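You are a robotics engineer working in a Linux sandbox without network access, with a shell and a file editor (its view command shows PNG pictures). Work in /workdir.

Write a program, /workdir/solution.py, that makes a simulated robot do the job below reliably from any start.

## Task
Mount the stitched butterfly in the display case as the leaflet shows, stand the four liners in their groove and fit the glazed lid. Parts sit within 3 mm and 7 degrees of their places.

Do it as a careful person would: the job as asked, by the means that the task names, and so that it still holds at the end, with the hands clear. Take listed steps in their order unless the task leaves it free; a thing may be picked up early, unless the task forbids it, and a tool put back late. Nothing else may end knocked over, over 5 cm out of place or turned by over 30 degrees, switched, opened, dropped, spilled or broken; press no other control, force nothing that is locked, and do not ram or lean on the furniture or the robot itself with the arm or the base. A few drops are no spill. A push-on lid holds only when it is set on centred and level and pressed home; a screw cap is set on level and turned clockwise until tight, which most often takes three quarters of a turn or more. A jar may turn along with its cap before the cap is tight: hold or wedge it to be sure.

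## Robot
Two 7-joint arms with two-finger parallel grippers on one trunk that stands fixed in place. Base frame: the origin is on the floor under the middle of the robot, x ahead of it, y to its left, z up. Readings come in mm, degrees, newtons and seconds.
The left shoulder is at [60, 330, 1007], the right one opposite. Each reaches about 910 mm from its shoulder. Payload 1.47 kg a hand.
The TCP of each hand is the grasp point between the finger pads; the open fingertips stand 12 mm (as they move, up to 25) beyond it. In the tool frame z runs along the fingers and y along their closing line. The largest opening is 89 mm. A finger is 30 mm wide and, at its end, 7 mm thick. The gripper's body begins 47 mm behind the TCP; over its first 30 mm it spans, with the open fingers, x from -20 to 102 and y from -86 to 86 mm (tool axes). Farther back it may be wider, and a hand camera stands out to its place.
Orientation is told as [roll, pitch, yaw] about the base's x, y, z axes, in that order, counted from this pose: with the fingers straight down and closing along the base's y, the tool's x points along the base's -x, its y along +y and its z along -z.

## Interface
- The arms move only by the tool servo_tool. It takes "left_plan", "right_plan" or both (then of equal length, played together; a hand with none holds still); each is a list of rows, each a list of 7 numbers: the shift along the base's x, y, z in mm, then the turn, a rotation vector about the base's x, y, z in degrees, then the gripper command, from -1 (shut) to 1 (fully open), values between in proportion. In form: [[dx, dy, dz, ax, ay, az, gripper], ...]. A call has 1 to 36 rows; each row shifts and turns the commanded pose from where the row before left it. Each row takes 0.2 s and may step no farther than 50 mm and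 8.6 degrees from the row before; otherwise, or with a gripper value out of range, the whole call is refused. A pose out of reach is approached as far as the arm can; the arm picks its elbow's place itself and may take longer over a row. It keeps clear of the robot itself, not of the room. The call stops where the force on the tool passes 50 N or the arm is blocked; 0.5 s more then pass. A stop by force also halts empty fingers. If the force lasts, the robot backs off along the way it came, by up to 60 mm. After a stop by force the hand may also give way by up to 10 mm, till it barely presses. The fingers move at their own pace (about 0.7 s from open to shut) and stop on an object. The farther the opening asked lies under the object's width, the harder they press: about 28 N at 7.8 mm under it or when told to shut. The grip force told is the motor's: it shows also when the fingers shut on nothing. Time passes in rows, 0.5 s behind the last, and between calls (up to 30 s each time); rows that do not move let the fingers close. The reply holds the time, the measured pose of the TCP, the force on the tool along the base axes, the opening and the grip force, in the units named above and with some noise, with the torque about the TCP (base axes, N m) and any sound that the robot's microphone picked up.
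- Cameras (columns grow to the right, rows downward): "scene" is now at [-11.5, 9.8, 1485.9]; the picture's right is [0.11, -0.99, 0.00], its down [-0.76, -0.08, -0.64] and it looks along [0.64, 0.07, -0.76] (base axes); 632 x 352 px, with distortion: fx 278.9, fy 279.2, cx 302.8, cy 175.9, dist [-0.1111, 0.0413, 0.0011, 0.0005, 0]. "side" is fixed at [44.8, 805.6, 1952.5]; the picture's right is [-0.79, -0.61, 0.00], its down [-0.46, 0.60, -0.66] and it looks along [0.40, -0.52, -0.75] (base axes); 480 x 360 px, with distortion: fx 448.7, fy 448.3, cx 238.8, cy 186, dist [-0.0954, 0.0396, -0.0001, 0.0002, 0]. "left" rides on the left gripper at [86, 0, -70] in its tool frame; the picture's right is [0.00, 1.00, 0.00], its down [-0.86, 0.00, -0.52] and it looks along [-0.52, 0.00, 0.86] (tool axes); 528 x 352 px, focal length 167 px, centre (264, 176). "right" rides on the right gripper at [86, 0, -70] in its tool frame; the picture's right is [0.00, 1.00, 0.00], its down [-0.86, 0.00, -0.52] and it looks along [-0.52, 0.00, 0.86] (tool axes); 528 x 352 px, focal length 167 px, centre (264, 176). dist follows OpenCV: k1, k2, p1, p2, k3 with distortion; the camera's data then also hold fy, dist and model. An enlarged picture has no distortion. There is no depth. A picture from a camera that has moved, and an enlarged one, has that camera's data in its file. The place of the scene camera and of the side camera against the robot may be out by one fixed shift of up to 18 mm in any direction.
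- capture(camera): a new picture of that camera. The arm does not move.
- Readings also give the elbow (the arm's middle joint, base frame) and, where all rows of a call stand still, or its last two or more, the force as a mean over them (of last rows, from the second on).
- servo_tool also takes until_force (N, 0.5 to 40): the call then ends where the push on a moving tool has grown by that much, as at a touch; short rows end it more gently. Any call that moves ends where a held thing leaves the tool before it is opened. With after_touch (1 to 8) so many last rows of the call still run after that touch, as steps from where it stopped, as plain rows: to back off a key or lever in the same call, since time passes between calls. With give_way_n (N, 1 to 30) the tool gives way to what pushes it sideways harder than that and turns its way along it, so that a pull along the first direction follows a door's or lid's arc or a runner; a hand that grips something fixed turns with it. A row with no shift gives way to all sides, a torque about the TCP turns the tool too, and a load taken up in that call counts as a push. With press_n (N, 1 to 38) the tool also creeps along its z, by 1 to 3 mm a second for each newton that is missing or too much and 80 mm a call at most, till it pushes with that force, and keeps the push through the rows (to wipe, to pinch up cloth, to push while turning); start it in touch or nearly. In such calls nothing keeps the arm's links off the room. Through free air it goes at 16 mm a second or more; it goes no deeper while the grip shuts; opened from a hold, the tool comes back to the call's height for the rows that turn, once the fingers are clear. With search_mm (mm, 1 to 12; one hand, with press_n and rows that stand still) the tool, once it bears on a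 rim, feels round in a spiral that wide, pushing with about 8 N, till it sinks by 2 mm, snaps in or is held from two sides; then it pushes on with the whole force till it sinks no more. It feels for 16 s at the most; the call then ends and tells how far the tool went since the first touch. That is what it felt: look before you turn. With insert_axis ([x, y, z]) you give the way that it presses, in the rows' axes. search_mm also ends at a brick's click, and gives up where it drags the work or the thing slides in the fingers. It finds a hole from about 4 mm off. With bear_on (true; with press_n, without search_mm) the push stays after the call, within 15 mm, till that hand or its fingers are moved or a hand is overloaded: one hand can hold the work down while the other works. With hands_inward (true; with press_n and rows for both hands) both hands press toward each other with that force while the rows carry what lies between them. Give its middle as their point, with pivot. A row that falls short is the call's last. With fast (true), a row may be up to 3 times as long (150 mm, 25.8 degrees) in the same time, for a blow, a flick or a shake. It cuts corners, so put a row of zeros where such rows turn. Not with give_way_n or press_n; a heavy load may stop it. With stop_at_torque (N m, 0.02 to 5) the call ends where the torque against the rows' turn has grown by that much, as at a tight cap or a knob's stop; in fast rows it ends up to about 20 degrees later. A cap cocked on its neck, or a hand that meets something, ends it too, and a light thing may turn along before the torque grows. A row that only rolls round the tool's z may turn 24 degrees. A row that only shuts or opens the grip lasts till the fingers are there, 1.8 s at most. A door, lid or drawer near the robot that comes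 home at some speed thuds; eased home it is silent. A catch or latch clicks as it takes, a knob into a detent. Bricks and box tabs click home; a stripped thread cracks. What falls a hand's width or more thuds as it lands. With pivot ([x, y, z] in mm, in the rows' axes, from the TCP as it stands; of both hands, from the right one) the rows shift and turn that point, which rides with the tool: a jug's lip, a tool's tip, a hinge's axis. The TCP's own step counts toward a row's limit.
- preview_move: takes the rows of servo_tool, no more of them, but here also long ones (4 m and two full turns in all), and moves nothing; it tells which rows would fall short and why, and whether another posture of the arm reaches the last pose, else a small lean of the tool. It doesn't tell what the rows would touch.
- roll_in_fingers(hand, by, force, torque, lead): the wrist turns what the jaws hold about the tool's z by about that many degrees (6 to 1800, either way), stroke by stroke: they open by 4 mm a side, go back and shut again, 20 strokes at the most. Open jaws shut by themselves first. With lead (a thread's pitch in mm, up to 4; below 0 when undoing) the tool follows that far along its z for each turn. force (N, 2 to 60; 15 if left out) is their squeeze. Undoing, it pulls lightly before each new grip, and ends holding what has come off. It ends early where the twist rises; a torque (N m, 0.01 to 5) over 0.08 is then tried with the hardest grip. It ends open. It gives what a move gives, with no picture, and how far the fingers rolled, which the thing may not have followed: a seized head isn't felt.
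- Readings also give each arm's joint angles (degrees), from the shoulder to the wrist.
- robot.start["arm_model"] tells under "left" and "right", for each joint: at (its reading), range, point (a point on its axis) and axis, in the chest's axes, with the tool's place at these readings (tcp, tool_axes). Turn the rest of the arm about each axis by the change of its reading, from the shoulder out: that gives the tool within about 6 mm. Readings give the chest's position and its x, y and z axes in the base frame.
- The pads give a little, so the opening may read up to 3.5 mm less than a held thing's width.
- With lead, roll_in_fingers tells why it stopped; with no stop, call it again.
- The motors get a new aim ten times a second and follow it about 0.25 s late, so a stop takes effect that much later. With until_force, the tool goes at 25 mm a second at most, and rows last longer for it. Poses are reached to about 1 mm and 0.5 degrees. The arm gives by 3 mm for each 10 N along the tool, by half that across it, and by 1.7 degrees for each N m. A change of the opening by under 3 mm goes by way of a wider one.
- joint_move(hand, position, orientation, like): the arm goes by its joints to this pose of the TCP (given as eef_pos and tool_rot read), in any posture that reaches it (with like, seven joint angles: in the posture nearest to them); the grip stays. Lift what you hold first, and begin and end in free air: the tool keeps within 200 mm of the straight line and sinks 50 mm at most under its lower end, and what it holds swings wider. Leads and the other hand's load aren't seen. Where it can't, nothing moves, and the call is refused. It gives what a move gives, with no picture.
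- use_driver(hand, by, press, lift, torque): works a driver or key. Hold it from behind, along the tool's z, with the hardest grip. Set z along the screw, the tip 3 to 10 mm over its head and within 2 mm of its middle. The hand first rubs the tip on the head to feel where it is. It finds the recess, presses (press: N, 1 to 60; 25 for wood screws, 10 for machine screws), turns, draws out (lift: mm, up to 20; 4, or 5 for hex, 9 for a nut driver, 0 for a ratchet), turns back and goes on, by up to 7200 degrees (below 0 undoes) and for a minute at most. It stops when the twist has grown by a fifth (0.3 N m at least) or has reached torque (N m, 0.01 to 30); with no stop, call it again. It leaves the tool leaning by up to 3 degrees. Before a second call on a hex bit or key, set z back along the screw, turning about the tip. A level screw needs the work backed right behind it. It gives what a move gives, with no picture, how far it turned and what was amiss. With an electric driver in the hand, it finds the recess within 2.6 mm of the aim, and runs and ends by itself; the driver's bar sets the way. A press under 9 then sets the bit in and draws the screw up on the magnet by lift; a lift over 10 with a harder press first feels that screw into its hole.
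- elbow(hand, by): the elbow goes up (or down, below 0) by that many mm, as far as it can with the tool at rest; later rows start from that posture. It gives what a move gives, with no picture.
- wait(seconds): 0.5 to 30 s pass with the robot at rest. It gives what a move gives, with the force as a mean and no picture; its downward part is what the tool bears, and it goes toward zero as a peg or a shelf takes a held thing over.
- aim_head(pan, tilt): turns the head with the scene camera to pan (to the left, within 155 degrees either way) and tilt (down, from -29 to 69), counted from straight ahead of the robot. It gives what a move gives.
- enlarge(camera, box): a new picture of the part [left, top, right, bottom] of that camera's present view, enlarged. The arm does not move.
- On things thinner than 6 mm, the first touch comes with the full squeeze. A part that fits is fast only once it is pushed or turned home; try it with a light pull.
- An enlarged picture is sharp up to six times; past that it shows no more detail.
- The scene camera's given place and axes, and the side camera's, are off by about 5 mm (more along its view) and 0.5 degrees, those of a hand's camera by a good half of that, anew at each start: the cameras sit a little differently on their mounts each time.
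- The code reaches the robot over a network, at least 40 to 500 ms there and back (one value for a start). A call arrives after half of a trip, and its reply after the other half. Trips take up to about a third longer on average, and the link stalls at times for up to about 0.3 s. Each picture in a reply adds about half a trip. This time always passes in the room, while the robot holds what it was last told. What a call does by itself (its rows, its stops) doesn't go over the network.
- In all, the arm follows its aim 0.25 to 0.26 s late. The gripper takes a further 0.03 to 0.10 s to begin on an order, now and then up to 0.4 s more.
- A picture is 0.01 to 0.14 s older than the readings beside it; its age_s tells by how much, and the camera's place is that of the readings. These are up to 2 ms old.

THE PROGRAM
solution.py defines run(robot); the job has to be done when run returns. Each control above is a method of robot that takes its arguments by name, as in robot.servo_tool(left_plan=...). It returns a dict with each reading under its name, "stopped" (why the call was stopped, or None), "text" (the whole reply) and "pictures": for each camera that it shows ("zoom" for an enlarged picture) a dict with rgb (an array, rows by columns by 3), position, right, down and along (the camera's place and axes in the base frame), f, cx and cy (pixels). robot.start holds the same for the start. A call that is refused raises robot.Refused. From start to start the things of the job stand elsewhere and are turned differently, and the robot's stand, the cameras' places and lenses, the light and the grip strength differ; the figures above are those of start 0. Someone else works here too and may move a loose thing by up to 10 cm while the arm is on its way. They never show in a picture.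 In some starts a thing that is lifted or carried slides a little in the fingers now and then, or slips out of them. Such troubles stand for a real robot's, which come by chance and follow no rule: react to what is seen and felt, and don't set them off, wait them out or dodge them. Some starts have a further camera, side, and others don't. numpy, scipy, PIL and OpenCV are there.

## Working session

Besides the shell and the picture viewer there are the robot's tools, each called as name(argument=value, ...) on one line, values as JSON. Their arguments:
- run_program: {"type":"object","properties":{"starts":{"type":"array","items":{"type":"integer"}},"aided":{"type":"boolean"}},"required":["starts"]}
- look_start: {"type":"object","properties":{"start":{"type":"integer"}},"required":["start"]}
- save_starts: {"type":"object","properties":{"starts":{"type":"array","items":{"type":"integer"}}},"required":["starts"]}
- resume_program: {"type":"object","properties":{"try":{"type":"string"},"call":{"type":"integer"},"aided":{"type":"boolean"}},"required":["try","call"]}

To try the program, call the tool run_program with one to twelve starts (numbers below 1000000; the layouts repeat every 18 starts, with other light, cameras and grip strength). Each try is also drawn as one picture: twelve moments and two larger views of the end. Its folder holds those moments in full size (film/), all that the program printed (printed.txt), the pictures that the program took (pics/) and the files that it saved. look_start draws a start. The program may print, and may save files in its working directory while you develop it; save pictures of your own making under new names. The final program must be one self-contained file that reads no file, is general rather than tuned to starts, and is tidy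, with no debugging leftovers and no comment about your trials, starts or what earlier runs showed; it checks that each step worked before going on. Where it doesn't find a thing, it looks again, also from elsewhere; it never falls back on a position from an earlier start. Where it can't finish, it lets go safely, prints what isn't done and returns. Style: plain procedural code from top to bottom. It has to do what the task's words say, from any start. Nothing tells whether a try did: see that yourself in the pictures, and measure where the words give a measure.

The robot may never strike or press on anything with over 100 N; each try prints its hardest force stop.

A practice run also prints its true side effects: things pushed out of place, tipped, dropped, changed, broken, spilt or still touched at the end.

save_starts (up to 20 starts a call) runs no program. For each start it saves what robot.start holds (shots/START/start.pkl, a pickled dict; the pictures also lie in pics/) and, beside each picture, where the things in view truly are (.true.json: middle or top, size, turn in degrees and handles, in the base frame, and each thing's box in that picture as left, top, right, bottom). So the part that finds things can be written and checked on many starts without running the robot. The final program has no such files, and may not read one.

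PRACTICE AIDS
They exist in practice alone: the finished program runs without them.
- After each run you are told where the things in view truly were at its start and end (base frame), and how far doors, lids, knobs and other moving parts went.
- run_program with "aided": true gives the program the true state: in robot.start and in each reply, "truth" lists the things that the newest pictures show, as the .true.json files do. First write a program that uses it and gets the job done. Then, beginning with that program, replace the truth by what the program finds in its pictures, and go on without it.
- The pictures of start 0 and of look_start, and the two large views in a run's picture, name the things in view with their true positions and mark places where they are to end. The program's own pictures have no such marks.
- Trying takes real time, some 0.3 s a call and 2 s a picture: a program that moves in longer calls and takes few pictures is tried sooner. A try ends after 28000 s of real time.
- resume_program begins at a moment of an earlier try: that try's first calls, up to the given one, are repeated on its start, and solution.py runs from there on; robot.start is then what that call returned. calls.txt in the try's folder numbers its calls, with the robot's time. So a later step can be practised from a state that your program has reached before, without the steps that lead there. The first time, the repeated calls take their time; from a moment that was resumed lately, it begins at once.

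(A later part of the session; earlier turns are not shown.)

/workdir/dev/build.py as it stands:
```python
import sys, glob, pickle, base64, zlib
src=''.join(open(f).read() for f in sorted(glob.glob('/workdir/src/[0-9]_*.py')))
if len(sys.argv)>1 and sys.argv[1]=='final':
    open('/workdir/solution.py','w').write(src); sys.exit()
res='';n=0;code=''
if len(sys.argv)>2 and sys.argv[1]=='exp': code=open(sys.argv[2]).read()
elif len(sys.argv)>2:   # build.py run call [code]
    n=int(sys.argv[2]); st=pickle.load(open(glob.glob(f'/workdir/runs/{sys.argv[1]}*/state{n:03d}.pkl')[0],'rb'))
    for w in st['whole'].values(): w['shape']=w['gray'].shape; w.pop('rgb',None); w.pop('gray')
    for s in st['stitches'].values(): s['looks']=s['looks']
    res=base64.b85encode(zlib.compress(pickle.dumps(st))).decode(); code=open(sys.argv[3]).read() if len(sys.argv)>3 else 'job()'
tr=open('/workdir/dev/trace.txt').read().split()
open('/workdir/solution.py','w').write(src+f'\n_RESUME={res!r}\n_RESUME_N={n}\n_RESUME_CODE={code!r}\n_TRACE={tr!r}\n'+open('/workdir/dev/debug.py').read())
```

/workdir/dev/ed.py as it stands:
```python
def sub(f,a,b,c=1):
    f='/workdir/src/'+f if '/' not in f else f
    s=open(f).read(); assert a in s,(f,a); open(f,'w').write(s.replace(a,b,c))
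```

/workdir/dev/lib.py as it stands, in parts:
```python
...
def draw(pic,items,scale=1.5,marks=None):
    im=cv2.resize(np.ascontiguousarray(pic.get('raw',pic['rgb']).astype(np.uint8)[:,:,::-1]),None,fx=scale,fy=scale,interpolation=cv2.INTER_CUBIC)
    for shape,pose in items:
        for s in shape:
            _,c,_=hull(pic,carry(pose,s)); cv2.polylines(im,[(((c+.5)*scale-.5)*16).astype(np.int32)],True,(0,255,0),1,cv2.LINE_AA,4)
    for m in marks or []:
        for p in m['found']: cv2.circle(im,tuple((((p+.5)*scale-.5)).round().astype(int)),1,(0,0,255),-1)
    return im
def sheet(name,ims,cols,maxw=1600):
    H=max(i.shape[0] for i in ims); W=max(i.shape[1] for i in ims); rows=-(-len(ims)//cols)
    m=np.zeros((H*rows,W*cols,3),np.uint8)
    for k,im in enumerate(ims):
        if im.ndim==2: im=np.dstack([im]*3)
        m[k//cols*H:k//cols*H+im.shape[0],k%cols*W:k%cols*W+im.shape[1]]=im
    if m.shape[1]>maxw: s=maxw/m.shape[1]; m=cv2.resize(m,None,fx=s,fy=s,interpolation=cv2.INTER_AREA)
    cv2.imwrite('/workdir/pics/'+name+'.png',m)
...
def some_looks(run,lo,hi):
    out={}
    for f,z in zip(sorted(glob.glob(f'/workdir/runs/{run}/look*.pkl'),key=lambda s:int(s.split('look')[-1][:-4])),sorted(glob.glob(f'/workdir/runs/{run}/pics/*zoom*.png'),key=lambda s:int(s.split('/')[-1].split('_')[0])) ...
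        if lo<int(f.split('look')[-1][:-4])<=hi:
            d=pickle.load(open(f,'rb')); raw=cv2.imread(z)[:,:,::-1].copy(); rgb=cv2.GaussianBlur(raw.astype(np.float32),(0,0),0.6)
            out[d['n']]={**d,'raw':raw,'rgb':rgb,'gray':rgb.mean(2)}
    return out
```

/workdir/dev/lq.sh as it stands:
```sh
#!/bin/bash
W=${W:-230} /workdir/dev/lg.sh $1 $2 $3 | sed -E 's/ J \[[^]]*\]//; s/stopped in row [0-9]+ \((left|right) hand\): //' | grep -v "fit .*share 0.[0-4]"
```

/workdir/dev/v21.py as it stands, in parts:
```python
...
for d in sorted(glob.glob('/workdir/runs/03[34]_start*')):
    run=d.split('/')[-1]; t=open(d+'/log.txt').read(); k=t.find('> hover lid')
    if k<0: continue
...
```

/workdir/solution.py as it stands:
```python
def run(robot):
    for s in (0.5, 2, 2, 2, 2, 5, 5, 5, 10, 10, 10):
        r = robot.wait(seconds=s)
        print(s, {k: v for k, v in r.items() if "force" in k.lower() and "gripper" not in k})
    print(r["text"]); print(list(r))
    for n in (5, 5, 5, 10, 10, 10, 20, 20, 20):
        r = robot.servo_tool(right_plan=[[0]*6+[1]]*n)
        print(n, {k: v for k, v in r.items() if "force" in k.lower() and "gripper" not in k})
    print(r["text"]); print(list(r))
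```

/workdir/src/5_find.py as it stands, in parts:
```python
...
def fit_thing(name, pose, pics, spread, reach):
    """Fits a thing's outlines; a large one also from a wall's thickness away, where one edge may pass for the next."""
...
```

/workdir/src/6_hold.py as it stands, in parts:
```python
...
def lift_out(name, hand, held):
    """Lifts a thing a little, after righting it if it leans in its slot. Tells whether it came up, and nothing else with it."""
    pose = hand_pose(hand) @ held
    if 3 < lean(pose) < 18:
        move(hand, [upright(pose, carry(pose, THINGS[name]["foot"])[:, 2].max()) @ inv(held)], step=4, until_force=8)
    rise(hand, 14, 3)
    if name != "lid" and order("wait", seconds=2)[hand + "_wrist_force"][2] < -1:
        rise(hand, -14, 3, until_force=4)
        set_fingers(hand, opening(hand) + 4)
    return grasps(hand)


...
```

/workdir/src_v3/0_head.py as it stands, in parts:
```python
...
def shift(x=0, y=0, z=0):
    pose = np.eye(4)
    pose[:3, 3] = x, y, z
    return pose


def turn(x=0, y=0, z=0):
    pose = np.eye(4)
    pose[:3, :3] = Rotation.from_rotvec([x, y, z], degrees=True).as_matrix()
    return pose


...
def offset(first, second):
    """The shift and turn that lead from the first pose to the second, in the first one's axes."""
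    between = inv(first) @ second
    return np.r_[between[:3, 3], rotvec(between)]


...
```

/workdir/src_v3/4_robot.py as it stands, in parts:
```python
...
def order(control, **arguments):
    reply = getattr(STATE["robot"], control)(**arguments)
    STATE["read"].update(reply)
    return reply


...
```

```bash
cd /workdir; head -11 runs/036_start0/printed.txt | cut -c1-220; cat src/1_shapes.py; sed -n 1,171p src/2_vision.py
```

```text
0.5 {'left_wrist_force': [-0.5, 0.5, -0.3], 'left_mean force': [-0.07, -0.23, -0.06], 'right_wrist_force': [-0.2, -0.8, 0.0], 'right_mean force': [0.24, -0.02, -0.26]}
2 {'left_wrist_force': [0.4, 0.2, -0.3], 'left_mean force': [0.02, 0.02, -0.06], 'right_wrist_force': [-0.3, 0.2, 0.4], 'right_mean force': [0.0, 0.03, -0.12]}
2 {'left_wrist_force': [-0.2, -0.3, -0.5], 'left_mean force': [-0.04, -0.03, -0.13], 'right_wrist_force': [0.2, 0.4, 0.3], 'right_mean force': [0.04, -0.13, -0.18]}
2 {'left_wrist_force': [0.0, 0.4, -0.2], 'left_mean force': [0.03, 0.11, -0.29], 'right_wrist_force': [-0.2, 0.1, -0.5], 'right_mean force': [0.07, -0.01, -0.18]}
2 {'left_wrist_force': [0.5, -0.3, -0.1], 'left_mean force': [-0.13, -0.02, -0.17], 'right_wrist_force': [-0.3, 0.1, -0.2], 'right_mean force': [0.12, 0.03, -0.09]}
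5 {'left_wrist_force': [-0.1, 0.7, -0.8], 'left_mean force': [-0.07, 0.0, 0.1], 'right_wrist_force': [-0.5, 0.1, -0.3], 'right_mean force': [-0.04, -0.14, -0.03]}
5 {'left_wrist_force': [-0.2, 0.2, -0.6], 'left_mean force': [0.04, 0.04, 0.0], 'right_wrist_force': [0.3, -0.3, -0.5], 'right_mean force': [-0.02, 0.08, -0.11]}
5 {'left_wrist_force': [-0.9, 0.0, -0.4], 'left_mean force': [-0.03, 0.03, 0.08], 'right_wrist_force': [0.6, -0.7, 0.4], 'right_mean force': [0.03, -0.05, -0.06]}
10 {'left_wrist_force': [0.7, -0.9, -1.3], 'left_mean force': [0.03, 0.08, -0.06], 'right_wrist_force': [-0.3, -0.4, 0.4], 'right_mean force': [-0.08, 0.04, 0.06]}
10 {'left_wrist_force': [-1.3, 0.6, 0.2], 'left_mean force': [0.01, -0.06, -0.02], 'right_wrist_force': [0.1, 0.4, 0.3], 'right_mean force': [0.02, -0.06, -0.05]}
10 {'left_wrist_force': [-0.1, 0.3, -0.3], 'left_mean force': [-0.03, 0.02, 0.04], 'right_wrist_force': [-0.3, 0.5, 0.6], 'right_mean force': [0.04, -0.07, 0.07]}

# ---------------------------------------------------------------- the things; a shape is a list of convex solids

def box(xs, ys, zs):
    return np.array([[x, y, z] for x in xs for y in ys for z in zs], float)


def slab(length, width, low, high, x=0, y=0):
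    return box((x - length / 2, x + length / 2), (y - width / 2, y + width / 2), {low, high})


def walls(length, width, thick, low, high):
    return ([slab(length, thick, low, high, y=side * (width - thick) / 2) for side in (-1, 1)]
            + [slab(thick, width, low, high, x=side * (length - thick) / 2) for side in (-1, 1)])


def ring(radius, count=16):
    angles = np.arange(count) * 2 * np.pi / count
    return radius * np.stack([np.cos(angles), np.sin(angles), 0 * angles], 1)


def spindle(*stations):
    return np.vstack([ring(radius)[:, [0, 2, 1]] * [1, 1, 1.2] + [0, y, 28] for y, radius in stations])


def wing(side, colour, top, outline, eye, root, slot, grip, width, heel):
    """A wing from the measures of the left one; side is 1 for that and -1 for its mirror image."""
    mirror = np.array([side, 1, 1])
    outline = np.c_[np.reshape(outline, (-1, 2)), np.zeros(len(outline) // 2)] * mirror
    return {"kind": "wing", "hand": "left", "pattern": (colour, 48, 28, 0, 26), "top": top, "outline": outline,
            "shape": [np.vstack([outline + [0, 0, top], outline + [0, 0, top - 7]]), slab(20, 12, 8, top - 7), slab(14, 5, 0, 8)],
            "eye": [*eye, 0] * mirror, "root": [*root, 0] * mirror, "seat": shift(side * slot[0], slot[1], FLOOR),
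            "foot": slab(14, 5, 0, 0), "rim": PAD, "heel": (shift(z=heel[0]) @ turn(z=90) @ turn(x=180), heel[1]), "width": width,
            "grip": shift(side * grip[0], grip[1], top - grip[2]) @ turn(z=side * grip[3])}


def liner(length, row, seat, rim):
    return {"kind": "liner", "hand": "right", "top": 37, "length": length, "stand": shift(0, row, GROOVE), "seat": seat, "rim": rim,
            "foot": slab(length, 6, 0, 0),
            "shape": [np.vstack([slab(length, 6, 1, 36), slab(length - 2, 4, 0, 37)])],
            "strip": np.vstack([slab(length, 6, 36, 36), slab(length - 2, 4, 37, 37)]),
            "heel": (shift(z=12) @ turn(z=90) @ turn(x=180), 6), "grip": shift(z=28) @ turn(z=90), "width": 6}


GROOVE, FLOOR, PAD, WALL, LINED = 4.5, 6, 14, 32, 42
HIND = {"colour": "orange", "top": 19, "eye": (-5.25, -7.8), "root": (17.2, 25), "slot": (-24.8, -18.8),
        "grip": (-0.9, 5.2, 7.5, -8.5), "width": 35, "heel": (6.5, 5),
        "outline": (18.5, 26, 19, 23, 13.8, -9.8, 10, -19.7, 5, -26.8, -0.8, -29.4, -6.5, -26.8, -12, -20.8,
                    -16, -12.5, -18.6, 2.2, -17.5, 11, -13.8, 17.4, 15.5, 26.5)}
FORE = {"colour": "blue", "top": 26, "eye": (-9.3, 4.8), "root": (29.9, -14.7), "slot": (-38.15, 22.65),
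        "grip": (0.2, -2.7, 5.5, 48), "width": 37.5, "heel": (15, 12),
        "outline": (30.9, -13.1, 23.5, 1.2, 14.7, 10, 3.7, 18.2, -7.3, 22.6, -18.3, 24.5, -24.8, 23, -28.2, 16.8,
                    -12.3, -15.1, -6.2, -20.6, 0.4, -22.5, 9.2, -22.7, 19.1, -20.6, 27.9, -16.4)}
THINGS = {
    "left hind wing": wing(1, **HIND),
    "right hind wing": wing(-1, **HIND),
    "left fore wing": wing(1, **FORE),
    "right fore wing": wing(-1, **FORE),
    "body": {"kind": "body", "hand": "left", "top": 34, "seat": shift(z=FLOOR), "rim": PAD, "grip": shift(z=23.5), "width": 10,
             "pattern": ("plum", 48, 8, 0, 30), "foot": slab(5, 14, 0, 0), "heel": (shift(z=16) @ turn(x=180), 8),
             "shape": [spindle((-30.1, 0.85), (-19.6, 4), (-4.3, 4.6), (0.6, 3.65)),
                       spindle((0.6, 3.65), (5.2, 4.95), (13, 4.8), (17.6, 2.8)),
                       spindle((17.6, 2.8), (21.2, 4.1), (25.2, 0.85)),
                       slab(7.9, 19.8, 7.9, 26), np.vstack([slab(5, 13.6, 1, 7.9), slab(3, 11.6, 0, 0)])]},
    "far liner": liner(169, 54, shift(0, 66.75, GROOVE), WALL),
    "near liner": liner(169, 18, shift(0, -66.75, GROOVE), WALL),
    "left liner": liner(126, -18, shift(-81.75, 0, GROOVE) @ turn(z=90), LINED),
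    "right liner": liner(126, -54, shift(81.75, 0, GROOVE) @ turn(z=90), LINED),
    "lid": {"kind": "lid", "hand": "right", "top": 28, "seat": shift(z=WALL), "rim": LINED, "foot": slab(172, 142, 0, 0),
            "shape": walls(190, 160, 9, 0.5, 28), "grip": shift(0, -75.5, 17) @ turn(z=90), "width": 9,
            "pattern": ("dark", 190, 160, 10, 16)},
    "case": {"kind": "case", "pattern": ("dark", 190, 160, 10, 16),
             "shape": [np.vstack(parts) for parts in zip(walls(190.3, 160.3, 10, PAD, WALL), walls(190.3, 160.3, 16.6, PAD, PAD),
                                                         walls(190.3, 160.3, 0.1, 0, 0))]
             + [slab(14.6, 5.6, PAD, PAD, side * x, y) for x, y in (HIND["slot"], FORE["slot"]) for side in (-1, 1)]
             + [slab(5.6, 14.6, PAD, PAD)]},
    "block": {"kind": "block", "shape": [slab(190, 132, 0, 14)], "pattern": ("brown", 190, 132, 0, 14)},
    "board": {"kind": "board", "shape": [slab(200, 180, 0, 14)], "pattern": ("brown", 200, 180, 0, 14)},
}
WINGS, LINERS = [[name for name in THINGS if name.endswith(kind)] for kind in ("wing", "liner")]
BUTTERFLY = [*WINGS, "body"]
PARTS = [*BUTTERFLY, *LINERS, "lid"]


def solids(name, pose):
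    return [carry(pose, solid) for solid in THINGS[name]["shape"]]


def corners(name, pose):
    return np.vstack(solids(name, pose))


def middle(name, pose):
    points = corners(name, np.eye(4))
    return carry(pose, (points.min(0) + points.max(0)) / 2)


def finger_length(width):
    """How far the fingertips stand beyond the TCP at this opening."""
    return np.interp(width, [0, 22, 44, 62, 89], [24.6, 25, 23.8, 20.8, 12])


def gripper(pose, width):
    tip, pad = -finger_length(width), width / 2
    half = [box((pad, pad + 6.5), (-16, 16), (tip, tip + 40)), box((pad, pad + 13), (-9, 9), (tip + 7, tip + 45)),
            np.vstack([box((pad, pad + 16), (-10, 10), [tip + 40]), box((pad + 5, pad / 1.5 + 58), (-10, 10), [tip + 70])])]
    return [carry(pose, solid * [side, 1, 1]) for solid in half for side in (-1, 1)]


def housing(pose):
    """Solids around a hand's camera and its body."""
    return [carry(pose, slab(40, 40, 55, 90, y=90)), carry(pose, np.vstack([ring(40, 8) + [0, 0, 50], ring(55, 8) + [0, 0, 250]]))]

# ---------------------------------------------------------------- pictures

def read_picture(shot, camera):
    given = shift(*shot["position"])
    given[:3, :3] = Rotation.from_matrix(np.stack([shot["right"], shot["down"], shot["along"]], 1)).as_matrix()
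    rgb = cv2.GaussianBlur(shot["rgb"].astype(np.float32), (0, 0), 0.6)
    return {"given": given, "pose": nudged(given, STATE["mount"][camera]), "f": shot["f"],
            "centre": np.array([shot["cx"], shot["cy"]]) - 0.5, "rgb": rgb, "gray": rgb.mean(2), "blockers": []}


def shaded(pics, weights):
    """The pictures, with their brightness mixed from red, green and blue in this way."""
    return [{**pic, "gray": pic["rgb"] @ np.float32(weights)} for pic in pics]


def without(pics, covered):
    """The pictures, with what these solids cover left out of any fit."""
    return [{**pic, "blockers": pic["blockers"] + covered} for pic in pics]


def project(pic, points):
    seen = carry(inv(pic["pose"]), points)
    return pic["centre"] + pic["f"] * seen[..., :2] / np.maximum(seen[..., 2:], 5)


def on_plane(pic, pixels, plane):
    """Where the rays through these pixels meet the plane z = 0 of a frame, in that frame."""
    camera = inv(plane) @ pic["pose"]
    rays = np.c_[(pixels - pic["centre"]) / pic["f"], np.ones(len(pixels))] @ camera[:3, :3].T
    return camera[:3, 3] - rays * camera[2, 3] / rays[:, 2:]


def plan_grid(half, step):
    """The points of a square plan view that reaches so far from a frame's origin."""
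    ticks = np.arange(-round(half / step), round(half / step) + 1) * step
    return np.stack(np.broadcast_arrays(ticks[None], -ticks[:, None], 0.0), -1)


def plan_view(pic, plane, grid):
    pixels = project(pic, carry(plane, grid)).astype(np.float32)
    return cv2.remap(pic["rgb"], pixels[..., 0], pixels[..., 1], cv2.INTER_LINEAR, borderValue=(np.nan,) * 3)


def hull(pic, solid):
    """A solid's outline in a picture: the corners' numbers, their pixels and the outward normals of the sides."""
    pixels = project(pic, solid)
    order = cv2.convexHull(pixels.astype(np.float32), returnPoints=False).ravel()
    sides = np.roll(pixels[order], -1, 0) - pixels[order]
    return order, pixels[order], sides[:, ::-1] * [1, -1] / (norm(sides, axis=1)[:, None] + 1e-9)


def outside(outline, pixels):
    _, corners, normals = outline
    return (pixels @ normals.T - (corners * normals).sum(1)).max(1)


def outline_points(shape, cover, pose, pic):
    """Points along a shape's outline where nothing covers it, their outward normals and the size of a pixel there."""
    hulls = [hull(pic, carry(pose, solid)) for solid in shape]
    points, normals, owners = [], [], []
    for number, (solid, (order, _, out)) in enumerate(zip(shape, hulls)):
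        for first, second, normal in zip(solid[order], solid[np.roll(order, -1)], out):
            count = round(0.9 * norm(second - first) ** 0.65)
            points += [first + (second - first) * (k + 1) / (count + 1) for k in range(count)]
            normals += [normal] * count
            owners += [number] * count
    points, normals = np.array(points), np.array(normals)
    pixels = project(pic, carry(pose, points))
    size = carry(inv(pic["pose"]) @ pose, points)[:, 2] / pic["f"]
    seen = (size > 0) & (pixels > 4).all(1) & (pixels < np.array(pic["gray"].shape[::-1]) - 5).all(1)
    for number, outline in enumerate(hulls):
        seen &= (outside(outline, pixels + 2 * normals) > 0) | (np.array(owners) == number)
    for solid in pic["blockers"] + [carry(pose, solid) for solid in cover]:
        seen &= outside(hull(pic, solid), pixels) * size > 1
    return points[seen], normals[seen], size[seen]


def contrast(pic, pixels, outward, tone):
    """The step in brightness across these pixels. Tone is -1 for a dark thing, 1 for a light one, 0 for either."""
    inner, outer = [map_coordinates(pic["gray"], (pixels + side * outward).T[::-1], order=1, mode="nearest").T for side in (-1, 1)]
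    return np.maximum(tone * (inner - outer), 0) if tone else np.abs(inner - outer)


def edge_marks(shape, tone, cover, pose, pic, reach):
    """Looks for edges across a shape's outline, so far to either side."""
    points, normals, size = outline_points(shape, cover, pose, pic)
    pixels = project(pic, carry(pose, points))
    steps = np.linspace(-1, 1, 41) * np.maximum(reach / size, 2.5)[:, None]
    rise = contrast(pic, pixels[:, None] + normals[:, None] * steps[..., None], 0.8 * normals[:, None], tone)
    best = (rise * (1 - 0.4 * np.linspace(-1, 1, 41) ** 2)).argmax(1)
    peak, place = [values[np.arange(len(points)), best][:, None] for values in (rise, steps)]
    weight = np.maximum(rise - 0.6 * peak, 0) * (np.abs(steps - place) < 2.5) + 1e-9
    found = pixels + normals * ((weight * steps).sum(1) / weight.sum(1))[:, None]
    sharp = (peak[:, 0] > 5) & (best > 0) & (best < 40)
    return {"points": points[sharp], "normals": normals[sharp], "found": found[sharp], "size": size[sharp], "sought": normals}


def edge_misfit(marks, pose, pic):
    return ((project(pic, carry(pose, marks["points"])) - marks["found"]) * marks["normals"]).sum(1) * marks["size"]


def fit(outlines, pose, pics, spread, reach):
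    """Draws outlines (shape, tone, cover) onto their edges in the pictures. Gives the pose and the share that matches."""
    for now in [r for r in (16, 10, 6, 4, 2.5, 1.5, 1) if r <= reach]:
        marks = [(edge_marks(*outline, pose, pic, now), pic) for outline in outlines for pic in pics]
        pose = nudged(pose, solve(lambda change: np.concatenate(
            [edge_misfit(m, nudged(pose, change), pic) for m, pic in marks]), spread, now / 5))
    hits = sum((np.abs(edge_misfit(m, pose, pic)) < 0.35 + m["size"] / 2).sum() for m, pic in marks)
    return pose, hits / max(20, sum(len(m["sought"]) for m, _ in marks))


def support(outlines, pose, pics):
    """The share of the outlines that lies near an edge, taken of the lines that run across or down the pictures, whichever is less."""
    marks = [(edge_marks(*outline, pose, pic, 1), pic) for outline in outlines for pic in pics]
    hits = [m["normals"][np.abs(edge_misfit(m, pose, pic)) < 1 + m["size"] / 2] for m, pic in marks]
    met, sought = [np.bincount(np.abs(np.vstack(normals)).argmax(1), minlength=2) for normals in (hits, [m["sought"] for m, _ in marks])]
    return (met / np.maximum(sought, 5)).min()


def best_fit(results):
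    return max(results, key=lambda result: result[1])


def tint(view, pic, colour):
    """How well each point in a view of a picture has this colour, from 0 to 1."""
    white = np.median(pic["rgb"][pic["gray"] >= np.percentile(pic["gray"], 85 if colour == "cream" else 65)], 0)
    red, green, blue = np.moveaxis(np.nan_to_num(view / white, nan=0.7), 2, 0)
    warmth = (red - blue) / (red + blue + 0.05)
    amounts = {"dark": [(0.47 - np.maximum(red, blue)) / 0.15, (0.27 - np.abs(warmth)) / 0.08],
               "plum": [(0.38 - red) / 0.1, ((red - green) / (red + green + 0.02) - 0.015) / 0.04, (0.2 - warmth) / 0.08],
               "brown": [(warmth - 0.04) / 0.08, (0.68 - green) / 0.1, (red - 0.2) / 0.08],
               "cream": [(green - 0.2) / 0.12, (0.29 - warmth) / 0.05, (warmth - 0.012) / 0.02],
               "orange": [(warmth - 0.33) / 0.12, (red - 0.4) / 0.15],
               "blue": [(-warmth - 0.08) / 0.12]}[colour]
    return np.clip(np.min(amounts, 0), 0, 1).astype(np.float32)


def front_edge(pic):
    """How far ahead of the robot the light table top begins."""
    points = np.stack(np.broadcast_arrays(np.arange(200.0, 700, 2)[:, None], np.arange(-520.0, 400, 10), STATE["table"]), -1)
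    light = np.percentile(np.nan_to_num(plan_view(pic, shift(), points)).min(2), 80, axis=1)
    return points[light < 0.8 * np.median(light[-40:]), 0, 0].max(initial=200)


def sightings(name, pic, around, half, least=0.2):
    """Rough poses of what has a thing's colour and size in a picture, the best first."""
    colour, length, width, band, height = THINGS[name]["pattern"]
    step, margin = (4, 20) if length > 100 else (2, 8)
    plane = shift(around[0], around[1], STATE["table"] + height)
    grid, small = plan_grid(half + length / 2, step), plan_grid(0.7 * length + 2 * margin, step)
    values = tint(plan_view(pic, plane, grid), pic, colour)
    headings, scores = np.arange(-180, 0, 5), []
    for angle in headings:
        local = carry(turn(z=-angle), small)[..., :2]
        beyond = np.abs(local) - [length / 2, width / 2]
        depth, end = beyond.max(2), beyond.argmax(2)
        border = (depth > 0.5 * margin) & (depth < 1.5 * margin)
        regions = [(depth < 0) & (depth > -(band or width))]
        regions += [border | (depth < -band - margin)] if band else [
            border & (end == axis) & (side * local[..., axis] > 0) for axis in (0, 1) for side in (-1, 1)]
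        own, *near = [cv2.filter2D(values, -1, np.float32(region / region.sum())) for region in regions]
        scores.append(own - (np.max(near, 0) + np.mean(near, 0)) / 2)
    on_table = (norm(grid, axis=2) < half) & (grid[..., 0] + around[0] > STATE["edge"] + 10)
    best, poses = np.max(scores, 0) * on_table, []
    while len(poses) < 4 and best.max() > least:
        spot = np.unravel_index(best.argmax(), best.shape)
        poses.append(plane @ shift(*grid[spot][:2], -height) @ turn(z=headings[np.argmax([s[spot] for s in scores])]))
        best[norm(grid - grid[spot], axis=2) < 0.85 * length] = 0
    return poses
```

```bash
cd /workdir/dev; python3 - <<'EOF'
from ed import sub
sub('6_hold.py','order("wait", seconds=2)[hand + "_wrist_force"][2] < -1','order("wait", seconds=1.5)[hand + "_mean force"][2] < -1')
import glob,re,numpy as np
for d in sorted(glob.glob('/workdir/runs/03[34]*')):
    out=[]
    for h in 'lr':
        F=[list(map(float,m.group(1).split(','))) for l in open(d+'/log.txt') if f'. {h} 1 [0. 0. 0.]' in l for m in [re.search(r' F \[([^]]*)\]',l)]]
        out.append(np.median(F,0).round(2))
    print(d[-12:],*out)
EOF
cat lib.py; W=200 ./lq.sh 035_start414 66 104
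```

```text
033_start396 [-0.1  0.3  0.1] [-0.2 -0.1  0.2]
033_start397 [-0.2  0.1  0.3] [-0.1 -0.3  0. ]
033_start398 [-0.3  0.2  0.3] [ 0.  -0.3  0.4]
033_start399 [-0.3  0.   0. ] [-0.2 -0.3  0. ]
033_start400 [-0.1  0.3  0.5] [-0.3 -0.2  0. ]
033_start401 [-0.7 -0.1  0.2] [ 0.1 -0.4  0. ]
033_start402 [-0.1  0.2  0.1] [-0.4 -0.1  0.1]
033_start403 [0.  0.1 0.3] [-0.3 -0.2  0.3]
034_start404 [0.  0.3 0.1] [ 0.2  -0.05  0.4 ]
034_start405 [-0.1  0.3  0.1] [-0.3   0.    0.05]
034_start406 [ 0.   0.2 -0.1] [-0.2  0.   0.2]
034_start407 [0.05 0.2  0.1 ] [-0.4 -0.1  0.2]
034_start408 [-0.1  -0.15  0.1 ] [-0.25 -0.05  0.  ]
034_start409 [-0.1  0.   0.1] [-0.4 -0.3  0.1]
034_start410 [ 0.  -0.3  0.1] [-0.15 -0.1   0.  ]
034_start411 [ 0.  -0.1  0. ] [-0.15 -0.45  0.35]
034_start412 [0.05 0.2  0.05] [-0.2  0.   0.1]
034_start413 [-0.3  0.   0.2] [-0.3 -0.2  0.4]
034_start414 [-0.3  0.3  0. ] [-0.25  0.    0.1 ]
034_start416 [-0.1  0.   0.1] [-0.5 -0.4  0.4]
import glob, pickle, os, sys
for _f in sorted(glob.glob('/workdir/src/[0-9]_*.py')): exec(compile(open(_f).read(),_f,'exec'))
np.set_printoptions(precision=2,suppress=True,linewidth=160)
STATE['mount']={k:np.zeros(6) for k in('left','right','scene')}
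def lp(path,cam='left'):
    d=pickle.load(open('/workdir/runs/'+path+'.pkl','rb')); p=read_picture(d,cam); p['r']=d.get('r'); p['raw']=d['rgb']; return p
def draw(pic,items,scale=1.5,marks=None):
    im=cv2.resize(np.ascontiguousarray(pic.get('raw',pic['rgb']).astype(np.uint8)[:,:,::-1]),None,fx=scale,fy=scale,interpolation=cv2.INTER_CUBIC)
    for shape,pose in items:
        for s in shape:
            _,c,_=hull(pic,carry(pose,s)); cv2.polylines(im,[(((c+.5)*scale-.5)*16).astype(np.int32)],True,(0,255,0),1,cv2.LINE_AA,4)
    for m in marks or []:
        for p in m['found']: cv2.circle(im,tuple((((p+.5)*scale-.5)).round().astype(int)),1,(0,0,255),-1)
    return im
def sheet(name,ims,cols,maxw=1600):
    H=max(i.shape[0] for i in ims); W=max(i.shape[1] for i in ims); rows=-(-len(ims)//cols)
    m=np.zeros((H*rows,W*cols,3),np.uint8)
    for k,im in enumerate(ims):
        if im.ndim==2: im=np.dstack([im]*3)
        m[k//cols*H:k//cols*H+im.shape[0],k%cols*W:k%cols*W+im.shape[1]]=im
    if m.shape[1]>maxw: s=maxw/m.shape[1]; m=cv2.resize(m,None,fx=s,fy=s,interpolation=cv2.INTER_AREA)
    cv2.imwrite('/workdir/pics/'+name+'.png',m)
def show(T): return f"({T[0,3]:.2f},{T[1,3]:.2f},{T[2,3]:.2f}) yaw {heading(T):.2f} lean {lean(T):.2f}"
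def u8(v): return np.nan_to_num(v).clip(0,255).astype(np.uint8)[:,:,::-1].copy()
def handpose(r,h):
    T=shift(*r[h+'_eef_pos']); T[:3,:3]=Rotation.from_euler('xyz',r[h+'_tool_rot'],degrees=True).as_matrix(); return T@turn(z=90)
def gridded(pic,T,half,step,every=5,crop=None):
    v=u8(plan_view(pic,T,plan_grid(half,step))); n=round(half/step); o=v.copy()
    for t in range(-int(half//every)*every,int(half)+1,every):
        k=int(round(n+t/step)); c=(0,0,255) if t==0 else (0,200,0); cv2.line(o,(k,0),(k,2*n),c,1); cv2.line(o,(0,k),(2*n,k),c,1)
    return cv2.addWeighted(v,.6,o,.4,0)
def fit_shape(make,g,gs,views,reaches,tone=-1,verbose=True):
    """views: list of [pose,pics,spread]"""
    g=np.array(g,float); n=len(g)
    for reach in reaches:
        S=make(g); V=np.vstack(S); D=np.stack([(np.vstack(make(g+e*1e-3))-V)/1e-3 for e in np.eye(n)],-1)
        starts=np.cumsum([0]+[len(s) for s in S])
        def dP(P):
            out=[]
            for q in P:
                best=None
                for s0,s in zip(starts,S):
                    a=s[:,None];b=s[None];d=b-a;t=((q-a)*d).sum(-1)/((d*d).sum(-1)+1e-9);e=norm(a+d*t[...,None]-q,axis=-1)+(t<0)+(t>1)
                    i,j=np.unravel_index(e.argmin(),e.shape)
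                    if best is None or e[i,j]<best[0]: best=(e[i,j],D[s0+i]*(1-t[i,j])+D[s0+j]*t[i,j])
                out.append(best[1])
            return np.array(out).reshape(-1,3,n)
        M=[[(m,dP(m['points']),p) for p in ps for m in [edge_marks(S,T,p,reach,tone)]] for T,ps,_ in views]
        def mis(v): return np.concatenate([edge_misfit({**m,'points':m['points']+j@v[:n]},nudged(views[k][0],v[n+6*k:n+6*k+6]),p) for k in range(len(views)) for m,j,p in M[k]])
        v=solve(mis,np.r_[gs,np.concatenate([w[2] for w in views])],reach/6); g=g+v[:n]
        for k,w in enumerate(views): w[0]=nudged(w[0],v[n+6*k:n+6*k+6])
        if verbose: print(reach,g,np.median(abs(mis(v))).round(3))
    return g
def fingers(hand,w):
    tip=np.interp(w,[0,22,44,62,89],[24.6,25,23.8,20.8,12])
    return [carry(hand,s) for side in(-1,1) for s in(box((side*w/2,side*(w/2+6.5)),(-16,16),(-tip,40-tip)),box((side*w/2,side*(w/2+13)),(-9,9),(7-tip,45-tip)),
        np.vstack([box((side*w/2,side*(w/2+16)),(-10,10),(40-tip,)),box((side*(w/2+5),side*(w/3+58)),(-10,10),(70-tip,))]))]
def block_own(p,h):
    p['blockers']=fingers(handpose(p['r'],h),p['r'][h+'_width']); return p
import json
def lh(path,cam='left'):
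    d=json.load(open(path[:-4]+'.json')); d['rgb']=cv2.imread(path)[:,:,::-1].copy(); p=read_picture(d,cam); p['raw']=d['rgb']; return p
def zooms(run): return sorted(glob.glob(f'/workdir/runs/{run}/pics/*zoom*.png'))
def looks(run):
    """call number -> picture, as the program had it"""
    out={}
    for f,z in zip(sorted(glob.glob(f'/workdir/runs/{run}*/look*.pkl'),key=lambda s:int(s.split('look')[-1][:-4])),sorted(glob.glob(f'/workdir/runs/{run}*/pics/*zoom*.png'),key=lambda s:int(s.split('/')[-1].split('_')[0]))):
        d=pickle.load(open(f,'rb')); raw=cv2.imread(z)[:,:,::-1].copy(); rgb=cv2.GaussianBlur(raw.astype(np.float32),(0,0),0.6)
        out[d['n']]={**d,'raw':raw,'rgb':rgb,'gray':rgb.mean(2)}
    return out
def state(run,n): return pickle.load(open(glob.glob(f'/workdir/runs/{run}*/state{n:03d}.pkl')[0],'rb'))
def recal(L,mount):
    for p in L.values(): p['pose']=nudged(p['given'],mount[p['camera']])
def some_looks(run,lo,hi):
    out={}
    for f,z in zip(sorted(glob.glob(f'/workdir/runs/{run}/look*.pkl'),key=lambda s:int(s.split('look')[-1][:-4])),sorted(glob.glob(f'/workdir/runs/{run}/pics/*zoom*.png'),key=lambda s:int(s.split('/')[-1].split('_')[0]))):
        if lo<int(f.split('look')[-1][:-4])<=hi:
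            d=pickle.load(open(f,'rb')); raw=cv2.imread(z)[:,:,::-1].copy(); rgb=cv2.GaussianBlur(raw.astype(np.float32),(0,0),0.6)
            out[d['n']]={**d,'raw':raw,'rgb':rgb,'gray':rgb.mean(2)}
    return out
[67] . l 13 [ 80.8 17. -42.6] g89 (646.1,87.8,815.7|149.8,39.8) F [-0.7,1.1,-0.3] w 88.8 0.2
[68] T lint roller[810,510,766]y-85t0
[68] fit case [60] (600.5,10.5,740.0|-91.7,0.0) share 0.98
[68] fit case [63] (600.6,10.5,740.0|-91.7,0.0) share 0.96
[68] fit case [66] (600.6,10.5,740.0|-91.7,0.0) share 1.00
[68] fit case [68] (600.6,10.5,740.0|-91.7,0.0) share 0.88
[68] > calibrate_head
[69] . l 4 [ 0. 0. 94.3] g89 (647.1,85.4,908.6|149.8,39.7) F [-0.5,-0.4,0.1] w 88.8 0.1
[70] . joint_move [-21.9,-31.4,1.4,137.0,0.7,74.3,-21.0] (359.3,440.4,1019.8|-90.1,0.0) t 143.8
[71] fit case [71] (600.6,10.5,740.0|-91.7,0.0) share 0.91
[71] > find_part [body]
[72] . l 7 [ 188.1 -179.1 -52.6] g89 (546.9,264.4,968.3|-89.8,17.9) F [-0.4,0.2,0.6] w 88.8 0.1
[73] > identify_body (750.0,270.4,740.0|-105.0,0.0) pic
[74] . l 7 [ 130.5 13.7 -134.6] g89 (679.0,274.3,832.0|-94.8,14.1) F [0.3,0.4,0.4] w 88.8 0.0
[76] . l 4 [68.8 -2.3 14.6] g89 (747.9,272.3,844.6|-95.0,3.6) F [-0.5,-1.1,-0.5] w 88.8 0.0
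[77] < identify_body [body,(733.7,275.4,748.9|164.9,96.5)] 
[77] > mount body
[77] > pick_up body
[77] > plan_pick body
[77] < plan_pick [left,[[(17.8,15.9,6.1|-44.9,96.5),42.51],[(0.0,0.0,48.3|0.0,0.0),10]]] 
[77] > take_hold body left (17.8,15.9,6.1|-44.9,96.5) 42.51 False
[78] . l 21 [-10.3 -14.3 -23.6] g52 (738.2,256.9,824.3|120.0,0.7) F [-1.0,0.0,0.1] w 52.1 0.0
[79] . elbow [-5.6,54.1,20.4,62.1,-17.2,66.9,-136.3] (738.2,257.3,824.2|120.0,0.7) t 164.4
[80] . l 7 [ -0.6 0.7 -33.2] g52 (737.2,257.6,791.0|119.9,0.1) F [0.0,0.2,-0.2] w 52.1 0.0
[81] . l 8 [ 0.4 0.4 -25. ] g52 uf5 (738.3,258.4,776.6|119.9,0.1) F [0.6,-0.1,1.4] w 52.1 0.0 TOUCH
[82] . l 3 [-0.1 0. 30. ] g52 (738.3,256.9,806.1|119.9,0.1) F [0.3,-1.1,-0.4] w 52.1 0.0
[82] < take_hold False 
[82] < pick_up [None,None] 
[82] > find_part [body]
[83] . l 24 [-65.2 19.4 161.1] g89 (672.6,277.4,968.1|-90.1,18.1) F [-0.1,1.0,-0.1] w 88.6 0.0
[84] T fore wing[692,307,759]y-108t0
[84] > identify_body (759.7,273.4,740.0|-105.0,0.0) pic
[85] . l 5 [ 11.3 3. -134.4] g89 (683.6,279.3,833.2|-94.5,13.9) F [-0.2,-0.6,0.1] w 88.6 0.2
[87] . l 4 [70.7 -4.6 13.4] g89 (753.8,275.6,847.8|-94.6,4.1) F [-0.6,-1.2,0.9] w 88.6 0.1
[88] < identify_body [body,(733.4,275.2,743.9|164.6,88.3)] 
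[88] > pick_up body
[88] > plan_pick body
[88] < plan_pick [left,[[(23.0,-0.0,2.0|90.0,90.0),19.80],[(0.0,0.0,48.3|180.0,0.0),10]]] 
[88] > take_hold body left (23.0,-0.0,2.0|90.0,90.0) 19.80 False
[89] . l 4 [-20.5 0.8 -25.8] g29 (734.3,277.3,821.6|-104.7,1.8) F [-0.3,0.0,-0.3] w 28.8 0.0
[90] . l 6 [ -0.2 -1.6 -29.6] g29 (734.0,275.1,791.9|-104.7,1.9) F [0.2,0.5,0.2] w 28.8 0.0
[91] . l 8 [ 0.8 0. -26.9] g29 uf5 (734.5,275.5,779.7|-104.3,1.9) F [-0.9,-0.8,1.2] w 28.4 0.1 TOUCH
[92] . l 4 [-0.8 0.6 30. ] g29 (733.1,276.9,808.2|-104.3,1.9) F [-0.2,-0.7,-0.2] w 28.6 0.1
[92] < take_hold False 
[92] < pick_up [None,None] 
[92] > find_part [body]
[93] . l 6 [-60. -0.6 159. ] g89 (673.6,275.2,966.8|-90.1,17.7) F [0.1,0.0,0.0] w 88.4 0.0
[94] T hind wing[572,218,755]y-106t0
[94] > identify_body (759.7,271.4,740.0|-105.0,0.0) pic
[95] . l 5 [ 10.2 3.4 -133.1] g89 (682.7,278.0,833.3|-94.5,14.2) F [0.3,0.4,-0.3] w 88.4 0.1
[97] . l 4 [71.6 -5.3 13.3] g89 (754.0,273.3,847.6|-95.0,3.8) F [-0.4,-0.6,-0.4] w 88.4 0.0
[98] < identify_body [body,(733.2,275.3,744.4|164.9,87.3)] 
[98] > pick_up body
[98] > plan_pick body
[98] < plan_pick [left,[[(18.7,-3.2,19.1|85.1,87.3),55.25],[(0.0,-0.0,-8.7|0.0,180.0),8],[(0.0,0.0,48.3|0.0,0.0),10]]] 
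[98] > take_hold body left (18.7,-3.2,19.1|85.1,87.3) 55.25 False
[99] . l 5 [ -2.3 0.7 -28.7] g64 (752.2,274.9,818.9|-110.1,0.1) F [0.1,0.1,0.3] w 64.4 0.1
[100] . l 6 [ -0.5 -0.9 -30. ] g64 (751.4,273.5,788.2|-110.1,0.1) F [-0.6,0.1,0.2] w 64.4 0.1
[101] . l 8 [ 0.3 0.5 -26.3] g64 uf5 (751.7,274.4,762.5|-110.1,0.0) F [-0.7,0.1,0.0] w 64.4 0.0
[102] . l 3 [0. 0. 0.] g46 (751.7,274.4,762.5|-110.1,0.1) F [0.5,0.1,0.3] w 54.9 23.3
[102] < take_hold True 
[102] > lift_out body left (5.0,-17.7,-18.1|-85.1,87.3)
[103] . l 5 [ 0. 0. 14.] g46 (751.5,274.2,776.8|-110.1,0.1) F [-0.3,0.6,-0.9] w 54.9 23.9
[104] . wait t 218.2
```

```bash
cd /workdir/dev; python3 - <<'EOF'
from lib import *
import re
ims=[]
for d in sorted(glob.glob('/workdir/runs/03[34]*')):
    run=d.split('/')[-1]; L=open(d+'/log.txt').read().split('\n')
    i=next(k for k,l in enumerate(L) if '> gauge body' in l)
    j=next(k for k in range(i,len(L)) if '< gauge' in L[k])
    held=np.array(re.search(r'\[([^]]*)\]\s*$',L[j]).group(1).split(),float); held=shift(*held[:3])@turn(*held[3:])
    n=int(L[j][1:].split(']')[0])-1
    p=some_looks(run,n-1,n)[n]
    pose=p['hand']@held; out=[]
    for dy in (-3,0,3):
        q,s=fit_thing('body',pose@shift(y=dy),[p],[0,4,0,0,0,0],6); out.append(f"{offset(pose,q)[1]:5.2f}/{s:.2f}")
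    for dy,rx in ((-3,0),(0,0),(3,0),(0,10),(0,-10)):
        q,s=fit_thing('body',pose@shift(y=dy,z=28)@turn(x=rx)@shift(z=-28),[p],[0,4,0,6,0,0],6); out.append(f"{offset(pose,q)[[1,3]]}/{s:.2f}")
    print(run,n,*out)
    if len(ims)<4: ims.append(draw(p,[(THINGS['body']['shape'],pose)]))
sheet('a',ims,2)
EOF
```

```text
033_start396 244 -5.90/0.15  1.66/0.10  4.26/0.20 [ -9.38 -19.2 ]/0.14 [ -3.88 -10.13]/0.16 [-1.48 -7.38]/0.20 [-4.74 -4.98]/0.12 [ -9.25 -22.48]/0.17
033_start397 230 -4.39/0.33 -4.41/0.33 -3.72/0.31 [-13.94 -21.27]/0.37 [-16.83 -27.34]/0.41 [-15.85 -26.62]/0.42 [-11.92 -18.  ]/0.40 [-17.81 -30.72]/0.43
033_start398 211 -3.49/0.59 -1.94/0.52  2.02/0.36 [-7.95 -6.05]/0.59 [1.16 3.13]/0.53 [ -2.63 -11.32]/0.35 [0.98 4.28]/0.52 [ -6.59 -20.74]/0.36
033_start399 229  2.15/0.32  1.92/0.32  1.92/0.32 [-10.82 -20.07]/0.42 [ -8.93 -16.97]/0.38 [ -8.5  -16.37]/0.43 [-1.68 -5.42]/0.37 [ -8.86 -16.67]/0.40
033_start400 216 -1.17/0.20 -1.13/0.20 -1.30/0.24 [-15.26 -24.46]/0.29 [-11.85 -18.23]/0.27 [-10.98 -16.74]/0.30 [-0.95  7.1 ]/0.26 [-14.43 -23.41]/0.28
033_start401 217 -2.40/0.55 -2.37/0.60  4.57/0.39 [ -9.2  -10.96]/0.62 [ -9.21 -11.04]/0.62 [ 4.24 -7.48]/0.40 [3.17 7.09]/0.57 [ -8.92 -11.15]/0.61
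033_start402 231  0.11/0.29  0.10/0.29  5.76/0.29 [-1.28 -2.4 ]/0.26 [-1.32 -2.47]/0.26 [8.78 4.21]/0.28 [3.67 4.39]/0.37 [ -1.8  -12.99]/0.22
033_start403 309  0.55/0.56  3.55/0.39  3.53/0.42 [-0.36  3.11]/0.71 [-0.13  3.56]/0.78 [ 0.53 -5.16]/0.47 [2.45 6.97]/0.71 [-0.26 -5.97]/0.51
034_start404 287 -2.38/0.28 -2.37/0.28 -2.37/0.28 [-19.23 -28.68]/0.48 [-17.72 -25.83]/0.43 [-13.52 -18.01]/0.42 [-10.02 -11.64]/0.51 [-15.93 -23.51]/0.43
034_start405 228 -2.98/0.38 -3.00/0.38  3.54/0.19 [-8.36 -8.66]/0.29 [-10.76 -23.72]/0.41 [5.64 3.16]/0.33 [ 4.01 17.75]/0.52 [-10.33 -23.88]/0.37
034_start406 240 -1.49/0.55 -1.07/0.57  2.72/0.49 [ -8.96 -11.8 ]/0.48 [-7.42 -7.09]/0.48 [ -4.6  -13.56]/0.45 [-7.57 -5.76]/0.53 [-10.91 -16.37]/0.43
034_start407 241 -0.58/0.10 -0.58/0.10  7.11/0.13 [ 1.75 18.41]/0.22 [1.16 3.4 ]/0.11 [12.63 -1.62]/0.26 [ 5.57 16.67]/0.21 [-17.46 -17.25]/0.05
034_start408 275 -3.86/0.39 -3.86/0.39  2.22/0.53 [-11.56 -12.64]/0.56 [-13.53 -16.21]/0.56 [ 1.92 -2.95]/0.33 [-0.35  6.01]/0.55 [ -4.04 -11.9 ]/0.28
034_start409 251 -0.34/0.56 -0.33/0.56 -0.33/0.56 [0.1  4.44]/0.65 [0.05 4.17]/0.59 [0.04 4.18]/0.59 [0.47 4.55]/0.59 [0.35 4.73]/0.65
034_start410 281 -3.49/0.68 -3.30/0.68  2.57/0.45 [-14.3  -15.43]/0.41 [-9.1  -8.03]/0.62 [-10.5  -22.53]/0.41 [-1.4   2.59]/0.73 [-16.16 -28.37]/0.48
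034_start411 236 -0.55/0.83 -0.55/0.83 -0.55/0.83 [-0.49  0.21]/0.83 [-0.5   0.21]/0.83 [-0.52  0.18]/0.83 [-0.08  0.45]/0.83 [-0.28  0.33]/0.83
034_start412 308 -3.36/0.35 -3.18/0.35  3.45/0.53 [-16.55 -21.23]/0.34 [-16.83 -22.39]/0.42 [-2.53 -9.03]/0.42 [1.48 7.29]/0.42 [-15.28 -23.59]/0.37
034_start413 232 -3.09/0.51 -3.08/0.49  2.78/0.44 [-12.59 -15.32]/0.53 [-12.64 -15.39]/0.53 [3.1  1.03]/0.43 [0.02 5.6 ]/0.51 [ -8.12 -24.51]/0.40
034_start414 269 -8.85/0.31 -2.54/0.31 -2.60/0.33 [-12.75 -17.5 ]/0.37 [-13.72 -19.57]/0.35 [ -7.76 -19.58]/0.26 [1.31 6.08]/0.28 [-13.18 -19.47]/0.31
034_start416 236 -9.41/0.41 -7.13/0.41  5.37/0.33 [-19.77 -24.69]/0.48 [-14.4  -22.47]/0.33 [ -6.46 -24.39]/0.33 [-8.02 -5.07]/0.36 [-18.12 -31.11]/0.37
```

View /workdir/pics/a.png

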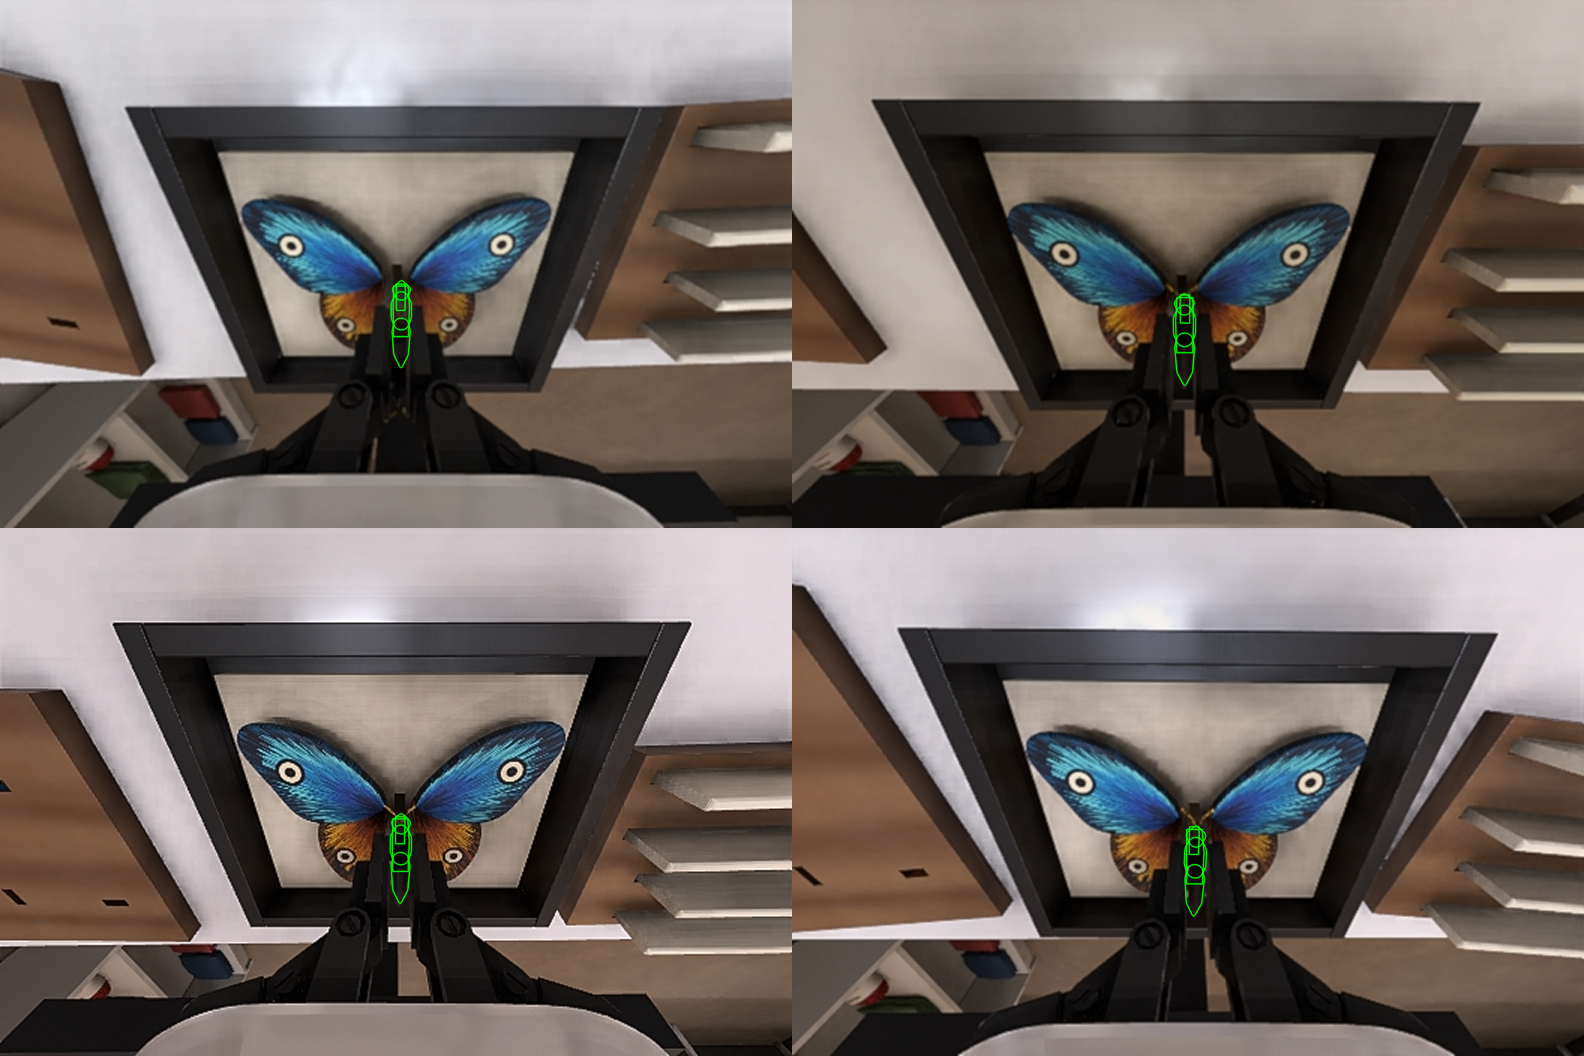

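```bash
cd /workdir/dev; cp -r ../src ../src_v4; python3 build.py
```

```text
(no output)
```

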